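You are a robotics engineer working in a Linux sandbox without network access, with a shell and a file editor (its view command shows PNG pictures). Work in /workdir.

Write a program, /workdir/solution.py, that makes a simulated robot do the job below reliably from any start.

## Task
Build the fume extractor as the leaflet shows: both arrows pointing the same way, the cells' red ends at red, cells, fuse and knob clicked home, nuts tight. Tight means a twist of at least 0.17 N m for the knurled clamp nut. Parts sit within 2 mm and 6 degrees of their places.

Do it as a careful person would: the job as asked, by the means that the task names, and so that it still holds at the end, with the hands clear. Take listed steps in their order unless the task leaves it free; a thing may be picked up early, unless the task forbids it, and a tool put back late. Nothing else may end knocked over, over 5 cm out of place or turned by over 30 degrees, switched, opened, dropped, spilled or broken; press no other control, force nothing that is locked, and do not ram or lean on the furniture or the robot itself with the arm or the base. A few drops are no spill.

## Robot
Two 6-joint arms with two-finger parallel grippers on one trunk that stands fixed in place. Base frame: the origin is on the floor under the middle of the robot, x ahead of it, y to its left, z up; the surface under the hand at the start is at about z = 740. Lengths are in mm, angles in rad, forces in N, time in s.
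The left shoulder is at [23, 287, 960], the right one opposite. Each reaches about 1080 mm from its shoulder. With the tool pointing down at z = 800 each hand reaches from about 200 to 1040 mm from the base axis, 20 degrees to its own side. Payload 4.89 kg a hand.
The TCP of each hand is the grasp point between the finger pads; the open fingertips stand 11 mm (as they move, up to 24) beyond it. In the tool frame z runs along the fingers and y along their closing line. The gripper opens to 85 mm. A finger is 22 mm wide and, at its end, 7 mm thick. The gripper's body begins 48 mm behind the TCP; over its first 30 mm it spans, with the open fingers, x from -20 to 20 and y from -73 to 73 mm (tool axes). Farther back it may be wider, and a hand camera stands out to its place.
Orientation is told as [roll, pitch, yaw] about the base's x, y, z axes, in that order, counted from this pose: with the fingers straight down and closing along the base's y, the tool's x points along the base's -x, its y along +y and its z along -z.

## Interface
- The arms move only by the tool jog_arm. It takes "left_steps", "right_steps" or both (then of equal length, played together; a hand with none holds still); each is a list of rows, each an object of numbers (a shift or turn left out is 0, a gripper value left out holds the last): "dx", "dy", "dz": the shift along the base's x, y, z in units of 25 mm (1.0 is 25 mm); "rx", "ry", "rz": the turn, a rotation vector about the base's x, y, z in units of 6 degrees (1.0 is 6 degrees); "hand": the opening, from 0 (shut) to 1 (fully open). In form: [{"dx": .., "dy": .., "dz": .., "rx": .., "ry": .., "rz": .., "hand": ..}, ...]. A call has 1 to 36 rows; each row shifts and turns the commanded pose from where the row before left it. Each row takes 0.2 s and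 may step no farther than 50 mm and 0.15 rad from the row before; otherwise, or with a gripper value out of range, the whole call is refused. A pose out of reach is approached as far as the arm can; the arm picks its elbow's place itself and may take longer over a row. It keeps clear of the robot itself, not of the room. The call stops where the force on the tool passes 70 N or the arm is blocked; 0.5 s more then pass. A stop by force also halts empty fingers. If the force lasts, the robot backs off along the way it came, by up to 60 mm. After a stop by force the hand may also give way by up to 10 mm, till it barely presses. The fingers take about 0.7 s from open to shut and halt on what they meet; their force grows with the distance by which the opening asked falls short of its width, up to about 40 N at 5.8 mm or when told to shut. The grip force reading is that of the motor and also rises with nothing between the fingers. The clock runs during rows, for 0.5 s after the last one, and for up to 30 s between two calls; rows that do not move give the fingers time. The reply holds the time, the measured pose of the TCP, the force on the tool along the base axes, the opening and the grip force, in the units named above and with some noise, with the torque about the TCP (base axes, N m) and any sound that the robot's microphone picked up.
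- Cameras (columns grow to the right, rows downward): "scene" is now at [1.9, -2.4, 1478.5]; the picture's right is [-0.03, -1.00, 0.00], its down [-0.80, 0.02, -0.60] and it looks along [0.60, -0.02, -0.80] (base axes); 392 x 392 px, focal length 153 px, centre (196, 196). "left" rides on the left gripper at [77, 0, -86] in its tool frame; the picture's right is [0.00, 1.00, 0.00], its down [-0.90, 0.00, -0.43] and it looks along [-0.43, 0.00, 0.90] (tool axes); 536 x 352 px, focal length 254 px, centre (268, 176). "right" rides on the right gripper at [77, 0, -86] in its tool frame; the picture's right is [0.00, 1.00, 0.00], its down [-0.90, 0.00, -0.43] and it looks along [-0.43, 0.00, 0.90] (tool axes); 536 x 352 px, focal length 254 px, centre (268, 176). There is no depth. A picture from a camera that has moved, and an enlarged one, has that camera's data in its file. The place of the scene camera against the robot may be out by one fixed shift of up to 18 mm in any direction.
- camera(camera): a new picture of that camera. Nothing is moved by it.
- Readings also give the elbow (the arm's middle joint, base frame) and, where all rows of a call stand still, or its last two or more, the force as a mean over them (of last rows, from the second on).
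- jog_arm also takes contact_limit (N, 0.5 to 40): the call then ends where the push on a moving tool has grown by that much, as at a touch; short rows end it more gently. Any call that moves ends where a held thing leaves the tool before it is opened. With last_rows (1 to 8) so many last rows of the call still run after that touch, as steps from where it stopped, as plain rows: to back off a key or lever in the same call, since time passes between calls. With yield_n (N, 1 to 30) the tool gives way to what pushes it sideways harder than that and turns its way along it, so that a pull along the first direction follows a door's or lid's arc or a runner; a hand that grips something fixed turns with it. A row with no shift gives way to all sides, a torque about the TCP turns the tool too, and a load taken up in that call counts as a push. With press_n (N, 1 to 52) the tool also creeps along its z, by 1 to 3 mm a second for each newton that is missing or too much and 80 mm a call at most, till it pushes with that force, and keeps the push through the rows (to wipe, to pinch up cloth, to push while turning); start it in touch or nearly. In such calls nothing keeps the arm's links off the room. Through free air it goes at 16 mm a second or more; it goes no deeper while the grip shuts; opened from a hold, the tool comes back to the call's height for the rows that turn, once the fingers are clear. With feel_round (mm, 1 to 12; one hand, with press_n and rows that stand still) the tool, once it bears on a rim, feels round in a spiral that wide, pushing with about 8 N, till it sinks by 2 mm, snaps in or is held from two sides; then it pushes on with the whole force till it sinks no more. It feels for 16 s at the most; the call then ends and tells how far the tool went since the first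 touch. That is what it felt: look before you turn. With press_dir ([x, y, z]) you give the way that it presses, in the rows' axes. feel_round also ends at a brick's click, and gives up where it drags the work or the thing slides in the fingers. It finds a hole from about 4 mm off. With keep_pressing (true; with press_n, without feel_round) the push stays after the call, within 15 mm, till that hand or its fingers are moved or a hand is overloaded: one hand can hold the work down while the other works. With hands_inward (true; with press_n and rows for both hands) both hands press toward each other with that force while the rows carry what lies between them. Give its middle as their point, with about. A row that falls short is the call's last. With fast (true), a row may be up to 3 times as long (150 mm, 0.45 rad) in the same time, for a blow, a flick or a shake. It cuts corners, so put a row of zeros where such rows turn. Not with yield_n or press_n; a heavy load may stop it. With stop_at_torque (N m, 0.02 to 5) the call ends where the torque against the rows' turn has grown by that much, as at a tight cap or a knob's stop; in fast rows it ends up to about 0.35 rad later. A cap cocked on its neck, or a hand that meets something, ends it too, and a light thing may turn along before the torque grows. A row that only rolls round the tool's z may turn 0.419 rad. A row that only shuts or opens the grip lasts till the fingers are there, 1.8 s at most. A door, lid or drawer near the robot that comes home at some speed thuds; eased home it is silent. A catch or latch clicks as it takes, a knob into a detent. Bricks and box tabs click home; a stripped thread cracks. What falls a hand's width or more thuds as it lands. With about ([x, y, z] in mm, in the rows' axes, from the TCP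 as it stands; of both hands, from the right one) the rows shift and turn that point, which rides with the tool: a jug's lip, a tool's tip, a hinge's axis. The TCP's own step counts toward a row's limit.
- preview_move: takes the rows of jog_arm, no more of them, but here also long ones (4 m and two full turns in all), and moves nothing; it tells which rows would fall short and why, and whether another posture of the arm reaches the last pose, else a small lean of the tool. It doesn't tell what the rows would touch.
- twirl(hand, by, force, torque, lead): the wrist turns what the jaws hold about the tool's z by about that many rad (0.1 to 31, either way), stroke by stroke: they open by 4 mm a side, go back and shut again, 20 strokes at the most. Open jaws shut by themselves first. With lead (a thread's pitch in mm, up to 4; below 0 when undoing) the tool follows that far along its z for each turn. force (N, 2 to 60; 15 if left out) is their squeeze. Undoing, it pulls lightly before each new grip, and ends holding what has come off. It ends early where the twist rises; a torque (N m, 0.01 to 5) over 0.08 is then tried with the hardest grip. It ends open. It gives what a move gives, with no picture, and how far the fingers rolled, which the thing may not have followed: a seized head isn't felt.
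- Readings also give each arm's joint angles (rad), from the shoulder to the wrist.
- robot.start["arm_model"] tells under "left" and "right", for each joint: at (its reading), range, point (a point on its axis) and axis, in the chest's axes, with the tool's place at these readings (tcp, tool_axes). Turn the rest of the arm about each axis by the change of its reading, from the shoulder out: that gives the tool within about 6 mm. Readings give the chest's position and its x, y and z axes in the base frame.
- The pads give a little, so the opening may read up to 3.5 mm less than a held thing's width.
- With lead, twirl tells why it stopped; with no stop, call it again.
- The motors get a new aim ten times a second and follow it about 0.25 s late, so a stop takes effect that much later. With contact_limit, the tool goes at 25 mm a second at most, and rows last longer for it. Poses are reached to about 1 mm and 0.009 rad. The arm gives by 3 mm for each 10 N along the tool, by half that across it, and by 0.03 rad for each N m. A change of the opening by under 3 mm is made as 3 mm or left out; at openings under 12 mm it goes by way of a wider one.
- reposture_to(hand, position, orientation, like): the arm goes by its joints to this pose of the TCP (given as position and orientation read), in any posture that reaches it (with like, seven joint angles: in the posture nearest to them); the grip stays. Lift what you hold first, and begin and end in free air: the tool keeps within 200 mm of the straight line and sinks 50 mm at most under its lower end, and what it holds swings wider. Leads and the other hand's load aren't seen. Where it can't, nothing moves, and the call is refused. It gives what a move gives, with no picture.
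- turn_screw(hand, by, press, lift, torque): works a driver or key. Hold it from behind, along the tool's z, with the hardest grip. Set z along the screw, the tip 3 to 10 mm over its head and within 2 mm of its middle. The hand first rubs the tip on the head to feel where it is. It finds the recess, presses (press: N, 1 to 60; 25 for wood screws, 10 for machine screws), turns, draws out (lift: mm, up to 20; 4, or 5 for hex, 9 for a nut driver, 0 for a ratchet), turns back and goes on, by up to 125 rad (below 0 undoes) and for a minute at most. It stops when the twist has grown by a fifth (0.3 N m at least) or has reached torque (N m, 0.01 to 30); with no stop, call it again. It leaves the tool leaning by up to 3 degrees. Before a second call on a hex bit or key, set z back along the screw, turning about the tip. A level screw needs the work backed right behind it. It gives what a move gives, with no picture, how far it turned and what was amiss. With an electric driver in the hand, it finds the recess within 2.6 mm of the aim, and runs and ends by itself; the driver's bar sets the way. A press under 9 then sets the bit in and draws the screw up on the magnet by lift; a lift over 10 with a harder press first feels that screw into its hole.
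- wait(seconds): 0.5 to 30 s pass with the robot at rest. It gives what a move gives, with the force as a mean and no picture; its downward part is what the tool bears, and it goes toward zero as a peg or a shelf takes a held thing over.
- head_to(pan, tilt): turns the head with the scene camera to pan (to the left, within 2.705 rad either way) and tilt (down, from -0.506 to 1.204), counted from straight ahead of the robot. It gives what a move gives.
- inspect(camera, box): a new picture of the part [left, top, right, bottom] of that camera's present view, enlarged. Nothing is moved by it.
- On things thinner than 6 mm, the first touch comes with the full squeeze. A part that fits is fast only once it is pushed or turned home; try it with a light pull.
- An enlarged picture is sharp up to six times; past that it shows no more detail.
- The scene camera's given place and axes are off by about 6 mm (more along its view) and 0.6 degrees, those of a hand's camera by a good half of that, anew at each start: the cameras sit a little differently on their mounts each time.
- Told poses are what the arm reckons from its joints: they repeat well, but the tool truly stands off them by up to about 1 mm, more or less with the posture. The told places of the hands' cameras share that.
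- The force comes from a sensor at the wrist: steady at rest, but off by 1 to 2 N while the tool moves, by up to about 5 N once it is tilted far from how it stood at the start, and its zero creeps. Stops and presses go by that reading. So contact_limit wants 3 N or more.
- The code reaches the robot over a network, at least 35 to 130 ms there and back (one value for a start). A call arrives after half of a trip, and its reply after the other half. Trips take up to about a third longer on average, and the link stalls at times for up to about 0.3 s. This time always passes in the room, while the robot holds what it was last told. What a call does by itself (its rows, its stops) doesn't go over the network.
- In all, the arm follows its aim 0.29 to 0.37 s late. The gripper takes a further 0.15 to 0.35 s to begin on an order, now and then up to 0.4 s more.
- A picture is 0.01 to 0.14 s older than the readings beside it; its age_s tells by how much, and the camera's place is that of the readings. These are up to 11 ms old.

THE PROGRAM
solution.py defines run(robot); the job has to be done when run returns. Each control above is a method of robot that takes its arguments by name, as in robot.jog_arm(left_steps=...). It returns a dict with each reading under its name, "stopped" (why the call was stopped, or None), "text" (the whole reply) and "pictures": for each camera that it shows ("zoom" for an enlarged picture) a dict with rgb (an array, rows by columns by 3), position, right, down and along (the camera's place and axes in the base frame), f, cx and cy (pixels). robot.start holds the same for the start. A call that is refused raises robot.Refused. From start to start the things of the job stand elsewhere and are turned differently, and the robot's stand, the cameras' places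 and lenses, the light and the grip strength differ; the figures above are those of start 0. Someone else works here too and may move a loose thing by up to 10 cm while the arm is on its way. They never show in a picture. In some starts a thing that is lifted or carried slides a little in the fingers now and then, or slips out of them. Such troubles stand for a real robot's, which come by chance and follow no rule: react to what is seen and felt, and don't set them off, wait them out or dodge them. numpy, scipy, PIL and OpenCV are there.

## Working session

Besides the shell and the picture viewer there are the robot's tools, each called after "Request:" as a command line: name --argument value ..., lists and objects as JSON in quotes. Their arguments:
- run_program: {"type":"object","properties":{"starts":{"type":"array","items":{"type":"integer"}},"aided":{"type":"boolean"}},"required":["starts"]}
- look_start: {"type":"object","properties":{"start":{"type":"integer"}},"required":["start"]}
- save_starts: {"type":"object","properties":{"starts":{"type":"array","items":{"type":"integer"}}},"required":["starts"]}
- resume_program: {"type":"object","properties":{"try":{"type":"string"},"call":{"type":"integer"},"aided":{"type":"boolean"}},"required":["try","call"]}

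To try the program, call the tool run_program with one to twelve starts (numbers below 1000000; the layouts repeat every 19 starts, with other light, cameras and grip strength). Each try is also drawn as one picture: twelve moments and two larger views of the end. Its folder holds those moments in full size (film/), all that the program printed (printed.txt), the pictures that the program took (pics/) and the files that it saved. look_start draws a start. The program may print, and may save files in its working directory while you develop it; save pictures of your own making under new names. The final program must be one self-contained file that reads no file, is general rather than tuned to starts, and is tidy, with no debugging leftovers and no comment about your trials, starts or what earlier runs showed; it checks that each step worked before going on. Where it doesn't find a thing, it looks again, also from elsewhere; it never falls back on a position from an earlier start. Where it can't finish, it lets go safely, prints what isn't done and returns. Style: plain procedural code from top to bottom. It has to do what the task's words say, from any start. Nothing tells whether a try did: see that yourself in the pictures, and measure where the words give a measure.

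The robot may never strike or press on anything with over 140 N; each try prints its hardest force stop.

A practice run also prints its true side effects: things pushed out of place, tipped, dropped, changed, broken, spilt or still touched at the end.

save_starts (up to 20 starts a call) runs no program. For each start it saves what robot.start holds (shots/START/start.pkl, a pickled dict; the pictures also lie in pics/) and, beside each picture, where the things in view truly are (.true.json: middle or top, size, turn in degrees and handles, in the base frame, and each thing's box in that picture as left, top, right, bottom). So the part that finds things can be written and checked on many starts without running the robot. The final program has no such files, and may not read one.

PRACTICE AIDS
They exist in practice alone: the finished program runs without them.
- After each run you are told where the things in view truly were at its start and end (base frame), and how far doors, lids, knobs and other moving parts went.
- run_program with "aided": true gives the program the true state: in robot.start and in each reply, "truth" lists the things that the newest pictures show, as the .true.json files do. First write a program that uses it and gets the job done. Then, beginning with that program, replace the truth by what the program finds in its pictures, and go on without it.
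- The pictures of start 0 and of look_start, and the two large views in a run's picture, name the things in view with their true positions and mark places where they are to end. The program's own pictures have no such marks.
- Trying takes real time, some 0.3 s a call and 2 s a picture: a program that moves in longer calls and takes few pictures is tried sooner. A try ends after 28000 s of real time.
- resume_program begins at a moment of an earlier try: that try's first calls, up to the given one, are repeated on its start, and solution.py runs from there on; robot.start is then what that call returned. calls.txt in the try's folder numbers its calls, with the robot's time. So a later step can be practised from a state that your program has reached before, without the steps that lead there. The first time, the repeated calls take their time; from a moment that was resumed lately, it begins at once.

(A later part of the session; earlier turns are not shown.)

Request:
run_program --starts '[6,7,0,1]'

```text
start 6: the program ran to its end; ended at 392 s after 297 calls; force stops 0; side effects: none; picture: runs/011_start6/film.png
truly, at the start (base frame, mm): wire guard middle [543.0, 205.0, 780.0], turned 0.0 degrees; dust filter middle [645.0, 205.0, 780.0], turned 0.0 degrees; pleated filter middle [735.0, 205.0, 780.0], turned 0.0 degrees; carbon filter middle [499.0, 205.0, 780.0], turned 0.0 degrees; fan insert middle [593.0, 205.0, 780.0], turned 0.0 degrees; wire guard middle [689.0, 205.0, 780.0], turned 0.0 degrees; duct cover middle [679.0, -184.0, 764.0], turned -77.0 degrees; lithium cell middle [585.0, -115.0, 763.0], turned -90.0 degrees; knurled clamp nut middle [456.0, -124.0, 748.0], turned -111.0 degrees; lithium cell middle [545.0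, -115.0, 763.0], turned -90.0 degrees; knurled clamp nut middle [506.0, -170.0, 758.0], turned 69.0 degrees; flat fuse middle [413.0, 78.0, 742.0], turned 36.0 degrees; speed control knob middle [456.0, -56.0, 750.0], turned -67.0 degrees; teal t-shirt middle [568.0, -529.0, 786.0], its own corners (two of the hem, then the upper outer ends) [[469.0, -486.0, 742.0], [501.0, -505.0, 741.0], [471.0, -569.0, 770.0], [471.0, -554.0, 744.0]], the middle of its top edge [626.0, -550.0, 818.0], 12% lying open; extractor housing middle [623.0, 45.0, 787.0], turned -90.0 degrees; extractor kit board middle [621.0, 45.0, 752.0], turned -90.0 degrees
truly, at the end (base frame, mm): wire guard middle [655.0, -19.0, 785.0], turned 90.0 degrees; dust filter middle [655.0, 90.0, 785.0], turned 90.0 degrees; pleated filter middle [735.0, 206.0, 780.0], turned 0.0 degrees; carbon filter middle [655.0, 41.0, 785.0], turned 90.0 degrees; fan insert middle [655.0, 9.0, 785.0], turned -90.0 degrees; wire guard middle [655.0, 108.0, 785.0], turned 90.0 degrees; duct cover middle [655.0, 45.0, 829.0], turned 90.0 degrees; lithium cell middle [585.0, -115.0, 763.0], turned -90.0 degrees; knurled clamp nut middle [456.0, -124.0, 748.0], turned -111.0 degrees; lithium cell middle [545.0, -115.0, 763.0], turned -90.0 degrees; knurled clamp nut middle [506.0, -170.0, 758.0], turned 69.0 degrees; flat fuse middle [413.0, 78.0, 742.0], turned 36.0 degrees; speed control knob middle [456.0, -56.0, 750.0], turned -67.0 degrees; extractor housing middle [623.0, 45.0, 787.0], turned -90.0 degrees; extractor kit board middle [621.0, 45.0, 752.0], turned -90.0 degrees; extractor leaflet middle [892.0, 15.0, 873.0], turned -92.0 degrees
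fan
  lower 55 stopped False h 54.1
  lower 4 stopped False h 3.9
  lower -2 stopped True h -0.3
  review fan 0.9 [ 0.09 -0.3  -0.23  0.11  0.09  0.05]
dust
  lower 55 stopped False h 55.06
  lower 4 stopped False h 5.36
  lower -2 stopped True h -0.14
  review dust filter 0.92 [-0.52 -0.05 -0.17 -0.13  0.22  0.07]
pleated take failed
carbon
  lower 55 stopped False h 55.12
  lower 4 stopped False h 4.92
  lower -2 stopped True h -0.28
  review carbon filter 0.87 [-0.2   0.24 -0.03 -0.09  0.36 -0.24]
guard0
  lower 55 stopped False h 56.04
  lower 4 stopped False h 3.64
  lower -2 stopped True h 0.84
  review wire guard 0.81 [-0.2  -0.24  0.03  0.18  0.25  0.22]
guard1
  lower 55 stopped False h 55.04
  lower 4 stopped False h 4.34
  lower -2 stopped True h 1.84
  review wire guard 0.84 [-0.32 -0.49 -0.13  0.09  0.12 -0.11]
cover
  lower -2 stopped True h 10.99
  press 5 10.28 [-0.5, 0.0, 4.7] []
  review cover 0.7 [-0.11 -0.28  0.48 -0.37 -0.05 -0.37]
time 391.8 566.8650372028351

start 7: the program ran to its end; ended at 427 s after 258 calls; force stops 0; side effects: none; picture: runs/011_start7/film.png
truly, at the start (base frame, mm): wire guard middle [593.0, 205.0, 780.0], turned 0.0 degrees; dust filter middle [695.0, 205.0, 780.0], turned 0.0 degrees; pleated filter middle [785.0, 205.0, 780.0], turned 0.0 degrees; carbon filter middle [549.0, 205.0, 780.0], turned 0.0 degrees; fan insert middle [643.0, 205.0, 780.0], turned 0.0 degrees; wire guard middle [739.0, 205.0, 780.0], turned 0.0 degrees; duct cover middle [739.0, -115.0, 771.0], turned 0.0 degrees; lithium cell middle [635.0, -115.0, 763.0], turned -90.0 degrees; knurled clamp nut middle [500.0, -98.0, 748.0], turned 120.0 degrees; lithium cell middle [595.0, -115.0, 763.0], turned -90.0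 degrees; knurled clamp nut middle [501.0, -176.0, 748.0], turned -64.0 degrees; flat fuse middle [467.0, 135.0, 742.0], turned 17.0 degrees; speed control knob middle [536.0, -35.0, 758.0], turned 6.0 degrees; yellow towel middle [661.0, 431.0, 762.0], its own corners [[713.0, 542.0, 747.0], [617.0, 530.0, 741.0], [600.0, 473.0, 749.0], [739.0, 339.0, 741.0]], 20% lying open; extractor housing middle [673.0, 45.0, 787.0], turned -90.0 degrees; extractor kit board middle [671.0, 45.0, 752.0], turned -90.0 degrees
truly, at the end (base frame, mm): wire guard middle [593.0, 205.0, 780.0], turned 0.0 degrees; dust filter middle [695.0, 205.0, 780.0], turned 0.0 degrees; pleated filter middle [785.0, 205.0, 780.0], turned 0.0 degrees; carbon filter middle [549.0, 205.0, 780.0], turned 0.0 degrees; fan insert middle [643.0, 205.0, 780.0], turned 0.0 degrees; wire guard middle [739.0, 205.0, 780.0], turned 0.0 degrees; duct cover middle [705.0, 45.0, 829.0], turned 90.0 degrees; lithium cell middle [644.0, 80.0, 776.0], turned -93.0 degrees; knurled clamp nut middle [665.0, -14.0, 829.0], turned -153.0 degrees; lithium cell middle [612.0, 81.0, 776.0], turned -88.0 degrees; knurled clamp nut middle [501.0, -176.0, 748.0], turned -64.0 degrees; flat fuse middle [467.0, 135.0, 742.0], turned 17.0 degrees; speed control knob middle [623.0, -13.0, 784.0], turned 82.0 degrees; extractor housing middle [673.0, 44.0, 787.0], turned -90.0 degrees; extractor kit board middle [671.0, 45.0, 752.0], turned -90.0 degrees; extractor leaflet middle [941.0, 13.0, 873.0], turned -89.0 degrees
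cell0
  lower -2 stopped True h 17.51
  press 8 14.11 [-0.8, 1.0, 4.7] []
  press 15 13.12 [-1.9, 1.1, 13.3] []
  press 25 8.12 [-6.0, 2.1, 21.5] []
  press 35 6.41 [-7.5, 3.4, 33.1] []
  review cell 0.86 [  3.59   1.29  10.45 -12.08  -8.13   2.41]
cell1
  lower -2 stopped True h 17.61
  press 8 17.27 [-0.5, 0.6, 7.5] []
  press 15 13.13 [-2.9, 1.0, 12.6] []
  press 25 12.76 [-5.5, 2.9, 23.5] []
  press 35 6.11 [-3.3, 2.5, 30.4] []
  review cell 0.62 [ 1.69  2.75 15.88 -6.4  -8.9  -0.49]
knob
  lower -2 stopped True h 1.04
  press 8 0.5 [-1.9, 0.8, 9.0] []
  press 15 -0.65 [-3.5, 2.0, 15.2] []
  press 25 -2.24 [-5.7, 4.0, 24.4] []
  press 35 -36.22 [-5.7, 4.9, 33.6] []
  review knob 0.78 [ 0.34 -0.89  1.32 -0.48 -0.98 -7.04]
cover
  lower -2 stopped False h -0.48
  press 5 -0.72 [-0.7, -1.5, 4.1] []
  review cover 0.8 [-0.25  0.01  0.69 -0.03  0.04  0.27]
nut0
  lower -2 stopped True h 4.12
  press 5 4.15 [-0.7, -0.9, 4.9] []
  twirl 2.79 ['head pan, tilt: [-0.052, 0.906]', 'fingers rolled: 12.008', 'strokes: 5']
  twirl 2.19 ['head pan, tilt: [-0.052, 0.906]', 'fingers rolled: 12.008', 'strokes: 5']
  review nut 0.96 [ 0.44  0.11  1.41 -0.1   0.16 12.69]
time 427.1 661.0989837646484

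start 0: the program ran to its end; ended at 236 s after 161 calls; force stops 0; side effects: none; picture: runs/011_start0/film.png
truly, at the start (base frame, mm): wire guard middle [543.0, 105.0, 780.0], turned 0.0 degrees; dust filter middle [645.0, 105.0, 780.0], turned 0.0 degrees; pleated filter middle [735.0, 105.0, 780.0], turned 0.0 degrees; carbon filter middle [499.0, 105.0, 780.0], turned 0.0 degrees; fan insert middle [752.0, 209.0, 752.0], turned -99.0 degrees; wire guard middle [689.0, 105.0, 780.0], turned 0.0 degrees; duct cover middle [665.0, -228.0, 770.0], turned -84.0 degrees; lithium cell middle [585.0, -215.0, 763.0], turned -90.0 degrees; knurled clamp nut middle [458.0, -212.0, 751.0], turned -76.0 degrees; lithium cell middle [545.0, -215.0, 763.0], turned -90.0 degrees; knurled clamp nut middle [411.0, -266.0, 748.0], turned 175.0 degrees; flat fuse middle [499.0, -95.0, 761.0], turned -90.0 degrees; speed control knob middle [450.0, -111.0, 748.0], turned -102.0 degrees; extractor housing middle [623.0, -55.0, 787.0], turned -90.0 degrees; yellow towel middle [611.0, 331.0, 762.0], its own corners [[663.0, 442.0, 747.0], [567.0, 430.0, 741.0], [550.0, 373.0, 749.0], [689.0, 239.0, 741.0]], 20% lying open; extractor kit board middle [621.0, -55.0, 752.0], turned -90.0 degrees
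truly, at the end (base frame, mm): wire guard middle [543.0, 105.0, 780.0], turned 0.0 degrees; dust filter middle [645.0, 105.0, 780.0], turned 0.0 degrees; pleated filter middle [735.0, 105.0, 780.0], turned 0.0 degrees; carbon filter middle [499.0, 105.0, 780.0], turned 0.0 degrees; fan insert middle [752.0, 209.0, 752.0], turned -99.0 degrees; wire guard middle [689.0, 105.0, 780.0], turned 0.0 degrees; duct cover middle [665.0, -228.0, 770.0], turned -84.0 degrees; lithium cell middle [594.0, -20.0, 768.0], turned -90.0 degrees; knurled clamp nut middle [458.0, -212.0, 751.0], turned -76.0 degrees; lithium cell middle [546.0, -215.0, 763.0], turned -90.0 degrees; flat fuse middle [573.0, -84.0, 786.0], turned -90.0 degrees; speed control knob middle [573.0, -114.0, 784.0], turned -46.0 degrees; extractor housing middle [623.0, -56.0, 787.0], turned -90.0 degrees; extractor kit board middle [621.0, -55.0, 752.0], turned -90.0 degrees; extractor leaflet middle [887.0, -46.0, 873.0], turned -89.0 degrees; yellow towel middle [611.0, 331.0, 762.0], its own corners [[663.0, 442.0, 747.0], [567.0, 430.0, 741.0], [550.0, 373.0, 749.0], [689.0, 239.0, 741.0]], 20% lying open
fuse
  lower -2 stopped True h 1.35
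  press 8 1.01 [-1.0, 0.8, 7.2] []
  press 15 0.76 [-1.2, 2.2, 15.3] []
  press 25 -0.46 [-5.5, 4.1, 23.7] []
  press 35 -0.33 [-7.5, 5.3, 34.1] []
  review fuse 0.93 [ 0.39  0.28  0.19  0.15 -0.7   0.46]
knob
  lower -2 stopped False h 0.74
  press 8 0.05 [-1.7, 2.3, 8.4] []
  press 15 -0.69 [-4.0, 3.1, 13.8] []
  press 25 -1.03 [-6.0, 5.7, 25.5] []
  press 35 -4.33 [-8.2, 8.5, 34.8] []
  review knob 0.81 [ 0.25 -0.45  0.79  0.33 -1.1  12.6 ]
cell0
  lower -2 stopped True h 9.06
  press 8 8.12 [-0.3, 1.9, 7.1] []
  press 15 2.52 [-0.9, 1.1, 14.0] []
  press 25 2.06 [-3.0, -1.4, 24.0] []
  press 35 1.29 [-1.8, -3.0, 34.0] []
  review cell 0.91 [  0.61   0.44   2.21   0.59 -13.55  -0.14]
time 235.6 343.9620146751404

start 1: the program ran to its end; ended at 154 s after 109 calls; force stops 0; side effects: none; picture: runs/011_start1/film.png
truly, at the start (base frame, mm): wire guard middle [643.0, 205.0, 780.0], turned 0.0 degrees; dust filter middle [745.0, 205.0, 780.0], turned 0.0 degrees; pleated filter middle [835.0, 205.0, 780.0], turned 0.0 degrees; carbon filter middle [599.0, 205.0, 780.0], turned 0.0 degrees; fan insert middle [693.0, 205.0, 780.0], turned 0.0 degrees; wire guard middle [789.0, 205.0, 780.0], turned 0.0 degrees; duct cover middle [789.0, -115.0, 771.0], turned 0.0 degrees; lithium cell middle [685.0, -115.0, 763.0], turned -90.0 degrees; knurled clamp nut middle [502.0, -124.0, 748.0], turned -126.0 degrees; lithium cell middle [625.0, -122.0, 759.0], turned -169.0 degrees; knurled clamp nut middle [539.0, -202.0, 748.0], turned 66.0 degrees; flat fuse middle [525.0, -46.0, 742.0], turned -100.0 degrees; speed control knob middle [606.0, -60.0, 758.0], turned -147.0 degrees; extractor housing middle [723.0, 45.0, 787.0], turned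 -90.0 degrees; extractor kit board middle [721.0, 45.0, 752.0], turned -90.0 degrees; yellow towel middle [711.0, 431.0, 762.0], its own corners [[763.0, 542.0, 747.0], [667.0, 530.0, 741.0], [650.0, 473.0, 749.0], [789.0, 339.0, 741.0]], 20% lying open
truly, at the end (base frame, mm): wire guard middle [643.0, 205.0, 780.0], turned 0.0 degrees; dust filter middle [745.0, 205.0, 780.0], turned 0.0 degrees; pleated filter middle [835.0, 205.0, 780.0], turned 0.0 degrees; carbon filter middle [599.0, 205.0, 780.0], turned 0.0 degrees; fan insert middle [693.0, 205.0, 780.0], turned 0.0 degrees; wire guard middle [789.0, 205.0, 780.0], turned 0.0 degrees; duct cover middle [789.0, -115.0, 771.0], turned 0.0 degrees; lithium cell middle [686.0, -115.0, 763.0], turned -90.0 degrees; knurled clamp nut middle [502.0, -124.0, 748.0], turned -126.0 degrees; lithium cell middle [625.0, -121.0, 759.0], turned -169.0 degrees; knurled clamp nut middle [539.0, -202.0, 748.0], turned 66.0 degrees; flat fuse middle [540.0, 44.0, 742.0], turned -99.0 degrees; speed control knob middle [673.0, -13.0, 784.0], turned -173.0 degrees; extractor housing middle [723.0, 45.0, 787.0], turned -90.0 degrees; extractor kit board middle [721.0, 45.0, 752.0], turned -90.0 degrees; extractor leaflet middle [994.0, 42.0, 873.0], turned -89.0 degrees
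fuse take failed
knob
  lower -2 stopped True h 0.63
  press 8 0.26 [-1.5, 1.3, 7.9] []
  press 15 -2.7 [-2.7, 1.8, 13.4] []
  press 25 -500.31 [-2.6, 0.7, 22.8] []
  press 35 -5345.81 [-5.5, 2.1, 35.5] []
  review knob 0.83 [ -0.17  -0.38   0.5   -0.46  -0.83 -22.55]
time 153.9 193.03247952461243
```

```bash
cd /workdir && sed -n '/===== fuse/,$p' runs/011_start0/log.txt | cut -c1-330 | grep -v "F=\[0.0, 0.0, 0.0\]" | head -150
```

```text
[  58.6 c48] ===== fuse
[  86.6 c49]    jog_arm 10  l p=[-128.8  -39.9   81.5] o=[  0.3 -15.2  -0.2] F=[-0.2, 0.2, -0.4] M=[0.0, -0.03, -0.02] w=85.0 g=0.1 left joints allow a turn about the tool's z of: [3.665, -2.269]
[  90.4 c51]    jog_arm 14  l p=[-123.5  -34.7   82.1] o=[ -0.5 -15.  -89.8] F=[-0.6, 0.6, -0.1] M=[-0.08, -0.1, 0.02] w=85.0 g=0.1 left joints allow a turn about the tool's z of: [2.094, -4.014]
[  90.4 c52] recognise fuse sup 0.95 col 0.99 n 210 at [-124.08  -40.19   10.29] up [-0.01 -0.01  1.  ] o014_r_fuse.jpg
[  90.4 c52] plan fuse 0.6s (np.float64(5.1), 'left', 0, np.float64(2.6), 0, 17)
[  93.4 c53]    jog_arm 4  l p=[-123.6  -40.2   54.1] o=[ -0.4  -0.3 -90.2] F=[0.4, 0.2, -0.2] M=[-0.01, 0.07, 0.01] w=17.1 g=0.1 left joints allow a turn about the tool's z of: [2.094, -3.84]
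[  93.4 c54] settle fuse sup 0.97 col 0.96 n 113 moved [-0.09  0.49 -0.09  0.1  -0.17 -0.45] o015_fuse.jpg
[  94.5 c55]    jog_arm 1  l p=[-123.7  -39.1   48.2] o=[ -0.4  -0.4 -90.7] F=[0.2, -0.5, 0.4] M=[0.1, 0.02, 0.02] w=17.1 g=0.0 left joints allow a turn about the tool's z of: [2.094, -3.84]
[  96.2 c56]    jog_arm 5 {'contact_limit': 6} l p=[-124.5  -39.4   34. ] o=[ -0.4  -0.3 -90.7] F=[0.1, 0.2, -0.4] M=[0.0, 0.02, 0.01] w=17.1 g=0.1 left joints allow a turn about the tool's z of: [2.094, -3.84]
[  97.7 c57]    jog_arm 1  l p=[-124.4  -39.4   33.9] o=[ -0.4  -0.3 -90.2] F=[0.2, 0.1, -0.2] M=[0.0, 0.03, 0.02] w=4.9 g=37.4 left joints allow a turn about the tool's z of: [2.094, -3.84]
[  99.2 c58]    jog_arm 4  l p=[-124.5  -39.1   56. ] o=[ -0.4  -0.4 -90.2] F=[0.2, 0.0, -0.6] M=[0.02, 0.03, -0.02] w=4.9 g=36.7 left joints allow a turn about the tool's z of: [2.094, -3.84]
[  99.2 c59] settle fuse sup 0.97 col 0.62 n 20 moved [ 0.07 -0.18  0.11  1.89 -0.01 -0.01] o016_fuse.jpg
[  99.2 c59] put 2.890293792138248 0 17
[ 100.4 c60]    jog_arm 1  l p=[-124.3  -39.5   86.1] o=[ -0.3  -0.4 -90.2] F=[0.4, 0.0, -0.8] M=[0.01, 0.06, 0.0] w=4.9 g=36.7 left joints allow a turn about the tool's z of: [2.094, -3.84]
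[ 101.5 c61]    jog_arm 2  l p=[-49.8 -27.   85.8] o=[  0.1  -2.  -89.8] F=[-0.5, 0.5, 0.4] M=[-0.08, -0.1, 0.0] w=4.9 g=36.7 left joints allow a turn about the tool's z of: [1.92, -4.014]
[ 102.9 c62]    jog_arm 3  l p=[-50.7 -26.7  72.9] o=[  0.   -1.7 -89.8] F=[0.0, 0.0, -0.5] M=[0.01, 0.01, 0.02] w=4.9 g=37.0 left joints allow a turn about the tool's z of: [1.92, -4.014]
[ 102.9 c63] housing 0.76 [-0.02 -0.19 -0.24 -0.09 -0.06  0.05]
[ 102.9 c64] settle fuse sup 0.98 col 0.62 n 19 moved [-0.06  0.09 -0.02  0.4   0.03  0.  ] o017_fuse.jpg
[ 104.9 c65]    jog_arm 5  l p=[-49.9 -26.4  66.8] o=[  0.   -2.2 -89.8] F=[0.2, -0.1, 0.1] M=[0.02, 0.02, 0.01] w=4.9 g=37.1 left joints allow a turn about the tool's z of: [1.92, -4.014]
[ 104.9 c66] housing 0.78 [-0.04  0.01  0.04 -0.01  0.01 -0.01]
[ 104.9 c67] settle fuse sup 0.98 col 0.62 n 19 moved [ 0.03  0.04 -0.02  0.2  -0.01 -0.  ] o018_fuse.jpg
[ 104.9 c67] fuse
[ 108.0 c68]    jog_arm 11 {'contact_limit': 4} l p=[-49.4 -26.7  59.7] o=[  0.   -2.1 -89.8] F=[-0.5, 0.2, 1.8] M=[0.01, -0.05, 0.02] w=4.9 g=36.6 left joints allow a turn about the tool's z of: [1.92, -4.014] | stopped in row 11 (left hand): the force on the tool changed by as much as was asked; the commanded pose now lies on 
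[ 108.0 c68]   lower -2 stopped True h 1.35
[ 108.0 c69] settle fuse sup 1.00 col 0.62 n 5 moved [-0.    0.01 -0.02  0.11  0.   -0.  ] o019_fuse.jpg
[ 110.0 c70]    jog_arm 6 {'press_n': 8, 'press_dir': [0, 0, -1]} l p=[-49.7 -26.6  59.3] o=[  0.   -2.1 -89.8] F=[-1.0, 0.8, 7.2] M=[0.09, 0.01, 0.01] w=4.9 g=36.9 left joints allow a turn about the tool's z of: [1.92, -4.014]
[ 110.0 c70]   press 8 1.01 [-1.0, 0.8, 7.2] []
[ 110.0 c71] settle fuse sup 1.00 col 0.62 n 5 moved [-0.    0.   -0.02  0.04  0.   -0.  ] o020_fuse.jpg
[ 112.1 c72]    jog_arm 6 {'press_n': 15, 'press_dir': [0, 0, -1]} l p=[-49.7 -26.5  59.1] o=[  0.2  -2.2 -89.8] F=[-1.2, 2.2, 15.3] M=[0.1, -0.01, 0.0] w=4.9 g=36.8 left joints allow a turn about the tool's z of: [1.92, -4.014]
[ 112.1 c72]   press 15 0.76 [-1.2, 2.2, 15.3] []
[ 112.1 c73] settle fuse sup 1.00 col 0.62 n 5 moved [ 0.   -0.03 -0.02 -0.07 -0.    0.  ] o021_fuse.jpg
[ 114.2 c74]    jog_arm 6 {'press_n': 25, 'press_dir': [0, 0, -1]} l p=[-49.7 -27.   57.9] o=[  0.1  -2.1 -89.8] F=[-5.5, 4.1, 23.7] M=[0.15, 0.08, 0.02] w=4.9 g=37.0 left joints allow a turn about the tool's z of: [1.92, -4.014] | heard: snap
[ 114.2 c74]   press 25 -0.46 [-5.5, 4.1, 23.7] []
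[ 114.2 c75] settle fuse sup 1.00 col 0.62 n 5 moved [-0.   -0.01 -0.01  0.15  0.    0.  ] o022_fuse.jpg
[ 116.2 c76]    jog_arm 6 {'press_n': 35, 'press_dir': [0, 0, -1]} l p=[-49.5 -27.1  58. ] o=[  0.2  -2.1 -89.8] F=[-7.5, 5.3, 34.1] M=[0.22, 0.12, 0.01] w=4.9 g=36.6 left joints allow a turn about the tool's z of: [1.92, -4.014]
[ 116.2 c76]   press 35 -0.33 [-7.5, 5.3, 34.1] []
[ 116.2 c77] settle fuse sup 1.00 col 1.00 n 3 moved [-0.   -0.01  0.12  0.5   0.   -0.  ] o023_fuse.jpg
[ 118.5 c78]    jog_arm 1  l p=[-49.5 -27.3  57.9] o=[  0.   -1.9 -89.8] F=[-0.6, -0.1, 0.7] M=[0.03, -0.09, 0.02] w=16.8 g=0.0 left joints allow a turn about the tool's z of: [1.92, -4.014]
[ 119.8 c79]    jog_arm 3  l p=[-50.6 -26.3  55.2] o=[  0.   -1.9 -89.8] F=[0.1, 0.7, -0.5] M=[-0.07, -0.01, -0.02] w=16.8 g=0.1 left joints allow a turn about the tool's z of: [1.92, -4.014]
[ 121.0 c80]    jog_arm 1  l p=[-50.5 -26.2  85.5] o=[  0.   -2.  -89.8] F=[-0.3, 0.4, -0.4] M=[-0.04, -0.05, 0.0] w=16.8 g=0.1 left joints allow a turn about the tool's z of: [1.92, -4.014]
[ 124.5 c81]    jog_arm 14  l p=[-53.5 -27.8 106.9] o=[ -0.1 -15.1   0.3] F=[-0.1, 0.9, -0.9] M=[-0.1, -0.04, -0.07] w=16.8 g=0.1 left joints allow a turn about the tool's z of: [3.665, -2.443]
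[ 128.2 c83]    jog_arm 14  l p=[-50.5 -23.8 107.8] o=[  0.2 -15.2 -90.2] F=[-0.3, -0.1, -0.3] M=[0.03, -0.06, 0.02] w=16.8 g=0.0 left joints allow a turn about the tool's z of: [1.92, -4.014]
[ 128.2 c85] housing 0.78 [ 0.64 -0.48 -0.02  0.05 -0.02  0.12]
[ 128.2 c85] recognise fuse sup 0.93 col 0.99 n 271 at [-49.1  -28.51  34.68] up [0.01 0.   1.  ] o024_r_fuse.jpg
[ 128.2 c85]   review fuse 0.93 [ 0.39  0.28  0.19  0.15 -0.7   0.46]
[ 128.2 c85] ===== knob
[ 132.5 c86]    jog_arm 14  l p=[-177.9  -54.8   71.3] o=[ -0.2 -15.1  -0.1] F=[0.3, 0.2, 0.1] M=[0.01, 0.06, -0.01] w=16.8 g=0.1 left joints allow a turn about the tool's z of: [3.84, -2.269]
[ 136.2 c88]    jog_arm 14  l p=[-173.5  -50.1   70.6] o=[  0.1 -14.7 -89.7] F=[-0.1, 0.6, -0.3] M=[-0.06, -0.05, 0.01] w=16.8 g=0.1 left joints allow a turn about the tool's z of: [2.094, -3.84]
[ 136.2 c89] recognise knob sup 0.79 col 0.98 n 392 at [-172.75  -56.15   -3.22] up [-0.    0.02  1.  ] o025_r_knob.jpg
[ 136.2 c89] plan knob 0.4s (np.float64(11.5), 'left', 0, np.float64(2.4), 0, 32)
[ 140.9 c90]    jog_arm 12  l p=[-173.   -55.8   52. ] o=[ 1.   0.4 -2.8] F=[0.3, -0.3, 0.2] M=[0.06, 0.05, 0.0] w=31.8 g=0.1 left joints allow a turn about the tool's z of: [3.665, -2.269]
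[ 142.2 c91]    jog_arm 3  l p=[-173.1  -55.6   37.2] o=[ 1.   0.4 -2.8] F=[0.2, -0.2, 0.2] M=[0.06, 0.04, 0.02] w=31.8 g=0.1 left joints allow a turn about the tool's z of: [3.665, -2.269]
[ 142.2 c92] settle knob sup 0.79 col 0.92 n 196 moved [-0.22  0.17 -0.23  0.07  0.17  0.04] o026_knob.jpg
[ 143.3 c93]    jog_arm 1  l p=[-173.   -56.5   31.6] o=[ 1.   0.4 -2.3] F=[0.8, 0.3, 0.2] M=[-0.04, 0.11, 0.01] w=31.8 g=0.0 left joints allow a turn about the tool's z of: [3.665, -2.269]
[ 145.0 c94]    jog_arm 5 {'contact_limit': 6} l p=[-173.9  -55.2   16.9] o=[ 1.   0.4 -2.9] F=[0.2, 0.2, 0.2] M=[0.0, 0.03, 0.01] w=31.8 g=0.1 left joints allow a turn about the tool's z of: [3.665, -2.269]
[ 146.3 c95]    jog_arm 1  l p=[-173.9  -55.2   16.9] o=[ 1.   0.4 -2.9] F=[0.2, 0.4, 0.0] M=[-0.03, 0.03, 0.0] w=19.6 g=39.8 left joints allow a turn about the tool's z of: [3.665, -2.269]
[ 147.9 c96]    jog_arm 4  l p=[-174.3  -55.4   39.4] o=[ 1.   0.4 -2.9] F=[-0.2, 0.4, -0.9] M=[-0.03, -0.03, -0.02] w=19.6 g=39.2 left joints allow a turn about the tool's z of: [3.665, -2.269]
[ 147.9 c97] settle knob sup 0.84 col 0.98 n 114 moved [-0.06 -0.42 -0.45  3.28 -0.06  0.  ] o027_knob.jpg
[ 147.9 c97] put 7.089007477638118 0 32
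[ 149.4 c98]    jog_arm 2  l p=[-174.1  -55.1   83.9] o=[ 1.   0.4 -2.9] F=[0.4, -0.2, -1.0] M=[0.04, 0.08, 0.0] w=19.6 g=39.5 left joints allow a turn about the tool's z of: [3.665, -2.269]
[ 153.1 c100]    jog_arm 3  l p=[-51.4 -60.7  72.4] o=[ 0.  -3.2 59.8] F=[0.3, 0.0, 0.3] M=[0.01, 0.03, 0.02] w=19.6 g=39.4 left joints allow a turn about the tool's z of: [4.712, -1.222]
[ 153.1 c101] housing 0.69 [-0.07  0.11 -0.05 -0.19  0.38 -0.07]
[ 153.1 c102] settle knob sup 0.74 col 1.00 n 114 moved [ 0.06 -0.02 -0.08  0.29  0.04  0.01] o028_knob.jpg
[ 155.1 c103]    jog_arm 5  l p=[-52.  -60.2  65.7] o=[ 0.  -3.2 59.8] F=[0.6, -0.5, 0.1] M=[0.08, 0.09, 0.01] w=19.6 g=39.5 left joints allow a turn about the tool's z of: [4.712, -1.222]
[ 155.1 c104] housing 0.69 [-0.17  0.02  0.46  0.06 -0.07 -0.01]
[ 155.1 c105] settle knob sup 0.75 col 1.00 n 112 moved [-0.03  0.06  0.18 -0.06  0.09 -0.  ] o029_knob.jpg
[ 155.1 c105] knob
[ 159.3 c106]    jog_arm 16 {'contact_limit': 4} l p=[-51.  -60.2  53.4] o=[ 0.  -3.1 59.8] F=[0.0, 1.2, 3.5] M=[-0.06, 0.01, 0.01] w=19.6 g=39.6 left joints allow a turn about the tool's z of: [4.712, -1.222]
[ 159.3 c106]   lower -2 stopped False h 0.74
[ 159.3 c107] settle knob sup 0.76 col 1.00 n 110 moved [-0.01  0.04  0.06  0.04  0.07 -0.  ] o030_knob.jpg
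[ 161.3 c108]    jog_arm 6 {'press_n': 8, 'press_dir': [0, 0, -1]} l p=[-50.8 -60.3  52.6] o=[ 0.  -3.2 59.8] F=[-1.7, 2.3, 8.4] M=[0.0, 0.02, 0.0] w=19.6 g=39.8 left joints allow a turn about the tool's z of: [4.712, -1.222]
[ 161.3 c108]   press 8 0.05 [-1.7, 2.3, 8.4] []
[ 161.3 c109] settle knob sup 0.76 col 1.00 n 110 moved [-0.01  0.07  0.04  0.06  0.05  0.  ] o031_knob.jpg
[ 163.3 c110]    jog_arm 6 {'press_n': 15, 'press_dir': [0, 0, -1]} l p=[-50.9 -60.1  51.9] o=[ 0.1 -3.1 59.9] F=[-4.0, 3.1, 13.8] M=[0.03, 0.06, 0.04] w=19.6 g=39.5 left joints allow a turn about the tool's z of: [4.712, -1.222] | heard: snap
[ 163.3 c110]   press 15 -0.69 [-4.0, 3.1, 13.8] []
[ 163.3 c111] settle knob sup 0.75 col 1.00 n 112 moved [-0.02 -0.06  0.04 -0.24  0.02 -0.  ] o032_knob.jpg
[ 165.4 c112]    jog_arm 6 {'press_n': 25, 'press_dir': [0, 0, -1]} l p=[-51.1 -60.3  51.5] o=[-0.2 -3.2 59.9] F=[-6.0, 5.7, 25.5] M=[0.06, 0.02, 0.04] w=19.6 g=39.7 left joints allow a turn about the tool's z of: [4.712, -1.222]
[ 165.4 c112]   press 25 -1.03 [-6.0, 5.7, 25.5] []
[ 165.4 c113] settle knob sup 0.76 col 1.00 n 112 moved [ 0.05 -0.01  0.11  0.2  -0.01  0.  ] o033_knob.jpg
[ 167.4 c114]    jog_arm 6 {'press_n': 35, 'press_dir': [0, 0, -1]} l p=[-50.9 -60.2  48. ] o=[ 0.1 -3.5 60. ] F=[-8.2, 8.5, 34.8] M=[0.05, 0.12, 0.11] w=19.6 g=39.7 left joints allow a turn about the tool's z of: [4.712, -1.222]
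[ 167.4 c114]   press 35 -4.33 [-8.2, 8.5, 34.8] []
[ 167.4 c115] settle knob sup 0.26 col 0.00 n 0 moved [-0.04  0.21  0.08 -1.95 -0.01 -0.01] o034_knob.jpg
[ 169.7 c116]    jog_arm 1  l p=[-50.9 -60.5  48.5] o=[ 0.1 -3.3 60. ] F=[0.0, 0.3, 0.1] M=[-0.03, -0.01, 0.02] w=31.8 g=0.1 left joints allow a turn about the tool's z of: [4.712, -1.222]
[ 170.8 c117]    jog_arm 2  l p=[-50.6 -60.5  47.6] o=[ 0.1 -3.3 60. ] F=[1.2, 0.7, 4.2] M=[0.03, 0.06, 0.02] w=32.5 g=0.0 left joints allow a turn about the tool's z of: [4.712, -1.222]
[ 172.2 c118]    jog_arm 2  l p=[-51.7 -61.7  90.5] o=[ 0.  -3.3 60. ] F=[0.7, -0.1, -0.7] M=[0.03, 0.1, -0.01] w=32.5 g=0.1 left joints allow a turn about the tool's z of: [4.712, -1.222]
[ 174.9 c119]    jog_arm 10  l p=[-54.8 -58.1 106.4] o=[  0.2 -15.1   0.1] F=[0.0, -0.1, -0.5] M=[0.03, -0.01, -0.01] w=31.8 g=0.0 left joints allow a turn about the tool's z of: [3.665, -2.269]
[ 178.6 c121]    jog_arm 14  l p=[-50.2 -53.8 105.6] o=[  0.  -15.1 -90.1] F=[-0.4, -0.2, 0.1] M=[0.06, -0.08, 0.02] w=31.8 g=0.1 left joints allow a turn about the tool's z of: [1.92, -4.014]
[ 178.6 c123] housing 0.79 [-0.03 -0.27 -0.27  0.13 -0.32  0.07]
[ 178.6 c123] recognise knob sup 0.81 col 0.99 n 387 at [-49.41 -58.4   33.09] up [0.02 0.   1.  ] o035_r_knob.jpg
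[ 178.6 c123]   review knob 0.81 [ 0.25 -0.45  0.79  0.33 -1.1  12.6 ]
[ 178.6 c123] ===== cell0
[ 183.5 c124]    jog_arm 17  l p=[-291.5  614.9  289.4] o=[ 0.   0.2 -0.1] F=[0.3, -0.2, 0.4] M=[0.06, 0.03, 0.0] w=31.8 g=0.1 left joints allow a turn about the tool's z of: [2.094, -3.84]
[ 186.8 c125]    jog_arm 12  r p=[ -69.1 -158.2  121. ] o=[  0.  -14.9   0.2] F=[0.1, -0.7, 0.7] M=[0.12, 0.06, 0.04] w=85.0 g=0.0 right joints allow a turn about the tool's z of: [2.793, -3.142]
[ 190.5 c127]    jog_arm 14  r p=[ -38.2 -127.5  120.6] o=[ -0.1 -14.9 -90.3] F=[0.3, -0.3, 1.0] M=[0.07, 0.06, 0.0] w=85.0 g=0.1 right joints allow a turn about the tool's z of: [1.047, -4.887]
[ 190.5 c128] recognise cell sup 0.85 col 0.86 n 360 at [ -37.54 -160.15   11.69] up [ 0.53 -0.    0.85] o036_r_cell.jpg
[ 190.5 c128] plan cell 1.1s (np.float64(22.0), 'right', 1, np.float64(6.3), 0, 26)
[ 198.9 c129]    jog_arm 25  r p=[ -40.6 -159.6   53. ] o=[-4.5  0.  90.1] F=[-0.3, 0.1, 0.5] M=[0.0, -0.02, 0.01] w=25.9 g=0.1 right joints allow a turn about the tool's z of: [4.363, -1.571]
[ 198.9 c130] settle cell sup 0.88 col 0.90 n 175 moved [ 0.22 -0.36 -0.32 -0.69 -0.03 -0.23] o037_cell.jpg
[ 199.9 c131]    jog_arm 1  r p=[ -40.8 -158.1   45.1] o=[-5.1  0.6 89.5] F=[-0.2, 0.2, 0.5] M=[-0.02, 0.0, 0.01] w=25.9 g=0.0 right joints allow a turn about the tool's z of: [4.363, -1.571]
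[ 201.7 c132]    jog_arm 5 {'contact_limit': 6} r p=[ -39.4 -158.6   30.8] o=[-4.8  0.9 89.9] F=[0.2, -0.1, 0.6] M=[0.01, 0.05, 0.01] w=25.9 g=0.0 right joints allow a turn about the tool's z of: [4.363, -1.571]
[ 203.1 c133]    jog_arm 1  r p=[ -39.6 -158.6   30.8] o=[-4.8  0.9 89.9] F=[-0.6, -0.1, 0.5] M=[0.02, 0.09, 0.02] w=17.8 g=40.0 right joints allow a turn about the tool's z of: [4.363, -1.571]
[ 204.6 c134]    jog_arm 4  r p=[ -39.6 -158.8   52.9] o=[-4.8  0.9 89.9] F=[0.0, 0.0, -0.5] M=[0.01, 0.01, -0.01] w=17.8 g=39.7 right joints allow a turn about the tool's z of: [4.363, -1.571]
[ 204.6 c135] settle cell sup 0.94 col 0.91 n 109 moved [ 0.02  0.43 -0.38  0.12 -0.02  0.19] o038_cell.jpg
[ 204.6 c135] put 15.722550777248955 2 24
[ 206.0 c136]    jog_arm 2  r p=[ -39.4 -158.7  113. ] o=[-4.8  0.9 89.9] F=[0.0, 0.0, -0.6] M=[-0.01, 0.02, 0.0] w=17.8 g=40.1 right joints allow a turn about the tool's z of: [4.363, -1.571]
[ 207.8 c137]    jog_arm 5  r p=[-37.5  36.5 113.5] o=[-25.    0.4  90.2] F=[0.7, -1.0, 0.4] M=[0.17, 0.17, 0.05] w=17.8 g=39.4 right joints allow a turn about the tool's z of: [4.014, -1.92]
[ 209.5 c138]    jog_arm 5  r p=[-35.3  35.7  57.5] o=[-25.    0.4  89.8] F=[0.8, -0.5, 0.8] M=[0.08, 0.22, 0.04] w=17.8 g=39.5 right joints allow a turn about the tool's z of: [4.014, -1.92]
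[ 209.5 c139] housing 0.77 [ 0.09  0.29 -0.16  0.01  0.07 -0.21]
[ 209.5 c140] settle cell sup 0.96 col 0.78 n 109 moved [-0.03 -0.14  0.06 -0.21  0.   -0.1 ] o039_cell.jpg
[ 211.5 c141]    jog_arm 5  r p=[-36.6  35.2  52.8] o=[-25.   -0.1  90.2] F=[0.5, -0.6, 0.9] M=[0.1, 0.18, 0.04] w=17.8 g=39.4 right joints allow a turn about the tool's z of: [4.014, -1.92]
[ 211.5 c142] housing 0.77 [ 0.06 -0.25 -0.3  -0.    0.   -0.  ]
[ 211.5 c143] settle cell sup 0.96 col 0.79 n 109 moved [ 0.02  0.02  0.01  0.04 -0.    0.07] o040_cell.jpg
[ 211.5 c143] cell0
[ 215.3 c144]    jog_arm 22 {'contact_limit': 4} r p=[-36.   36.1  42. ] o=[-24.9  -0.2  90.3] F=[0.5, 0.5, 0.7] M=[0.13, 0.16, 0.08] w=17.8 g=39.4 right joints allow a turn about the tool's z of: [4.014, -1.92] | stopped in row 15 (right hand): the force on the tool changed by as much as was asked; the commanded pose now lies o
[ 215.3 c144]   lower -2 stopped True h 9.06
[ 215.3 c145] settle cell sup 0.95 col 0.77 n 101 moved [-0.03 -0.15  0.13 -0.13 -0.01 -0.01] o041_cell.jpg
[ 217.3 c146]    jog_arm 6 {'press_n': 8, 'press_dir': [0, 0, -1]} r p=[-36.1  36.5  40.9] o=[-25.2  -0.2  90.3] F=[-0.3, 1.9, 7.1] M=[0.1, 0.16, 0.05] w=17.8 g=39.8 right joints allow a turn about the tool's z of: [4.014, -1.92]
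[ 217.3 c146]   press 8 8.12 [-0.3, 1.9, 7.1] []
[ 217.3 c147] settle cell sup 0.96 col 0.73 n 99 moved [-0.02 -0.05  0.12 -0.05 -0.01  0.02] o042_cell.jpg
[ 219.4 c148]    jog_arm 6 {'press_n': 15, 'press_dir': [0, 0, -1]} r p=[-36.4  36.3  35.2] o=[-25.4   0.   90.3] F=[-0.9, 1.1, 14.0] M=[-0.05, 0.13, 0.05] w=17.8 g=39.8 right joints allow a turn about the tool's z of: [4.014, -1.92] | heard: snap
[ 219.4 c148]   press 15 2.52 [-0.9, 1.1, 14.0] []
[ 219.4 c149] settle cell sup 0.95 col 0.69 n 91 moved [ 0.05 -0.1   0.16 -0.03 -0.   -0.03] o043_cell.jpg
[ 221.4 c150]    jog_arm 6 {'press_n': 25, 'press_dir': [0, 0, -1]} r p=[-35.8  36.5  34.5] o=[-25.8  -0.1  90.3] F=[-3.0, -1.4, 24.0] M=[-0.01, 0.1, 0.12] w=17.8 g=39.9 right joints allow a turn about the tool's z of: [4.014, -1.92]
[ 221.4 c150]   press 25 2.06 [-3.0, -1.4, 24.0] []
[ 221.4 c151] settle cell sup 0.95 col 0.72 n 92 moved [-0.01  0.02  0.22 -0.73 -0.    0.13] o044_cell.jpg
[ 223.4 c152]    jog_arm 6 {'press_n': 35, 'press_dir': [0, 0, -1]} r p=[-35.7  36.4  33.5] o=[-26.3  -0.4  90.3] F=[-1.8, -3.0, 34.0] M=[0.07, 0.03, 0.11] w=17.8 g=39.5 right joints allow a turn about the tool's z of: [4.014, -1.92]
[ 223.4 c152]   press 35 1.29 [-1.8, -3.0, 34.0] []
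[ 223.4 c153] settle cell sup 0.83 col 0.00 n 0 moved [0.06 0.29 0.48 0.72 0.   0.02] o045_cell.jpg
[ 225.7 c154]    jog_arm 1  r p=[-35.5  36.3  34. ] o=[-26.2  -0.4  90.3] F=[0.7, -0.7, 1.3] M=[0.13, 0.21, 0.06] w=23.4 g=0.1 right joints allow a turn about the tool's z of: [4.014, -1.92]
[ 226.9 c155]    jog_arm 2  r p=[-39.6  36.2  32. ] o=[-25.5  -0.1  90.3] F=[8.9, 1.6, 4.1] M=[0.11, 0.09, 0.09] w=24.8 g=2.3 right joints allow a turn about the tool's z of: [4.014, -1.92]
[ 228.3 c156]    jog_arm 2  r p=[-43.   35.   89.9] o=[-25.    0.1  90.3] F=[0.8, -0.7, 0.4] M=[0.13, 0.16, 0.04] w=23.4 g=0.0 right joints allow a turn about the tool's z of: [4.014, -1.92]
[ 231.9 c157]    jog_arm 14  r p=[-59.   35.5 125.3] o=[  0.1 -15.3   0. ] F=[0.7, -0.4, 0.5] M=[0.09, 0.13, 0.02] w=23.4 g=0.2 right joints allow a turn about the tool's z of: [2.443, -3.491]
[ 235.6 c159]    jog_arm 14  r p=[-28.6  66.3 124.9] o=[  0.1 -14.9 -90.5] F=[0.6, 0.1, 1.0] M=[0.03, 0.12, -0.01] w=23.4 g=0.1 right joints allow a turn about the tool's z of: [0.873, -5.061]
[ 235.6 c161] housing 0.71 [-0.78  0.2   0.19 -0.1  -0.06  0.12]
[ 235.6 c161] recognise cell sup 0.91 col 0.74 n 318 at [-28.75  35.21  16.78] up [0.62 0.01 0.78] o046_r_cell.jpg
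[ 235.6 c161]   review cell 0.91 [  0.61   0.44   2.21   0.59 -13.55  -0.14]
[ 235.6 c161] time 235.6 343.9620146751404
```

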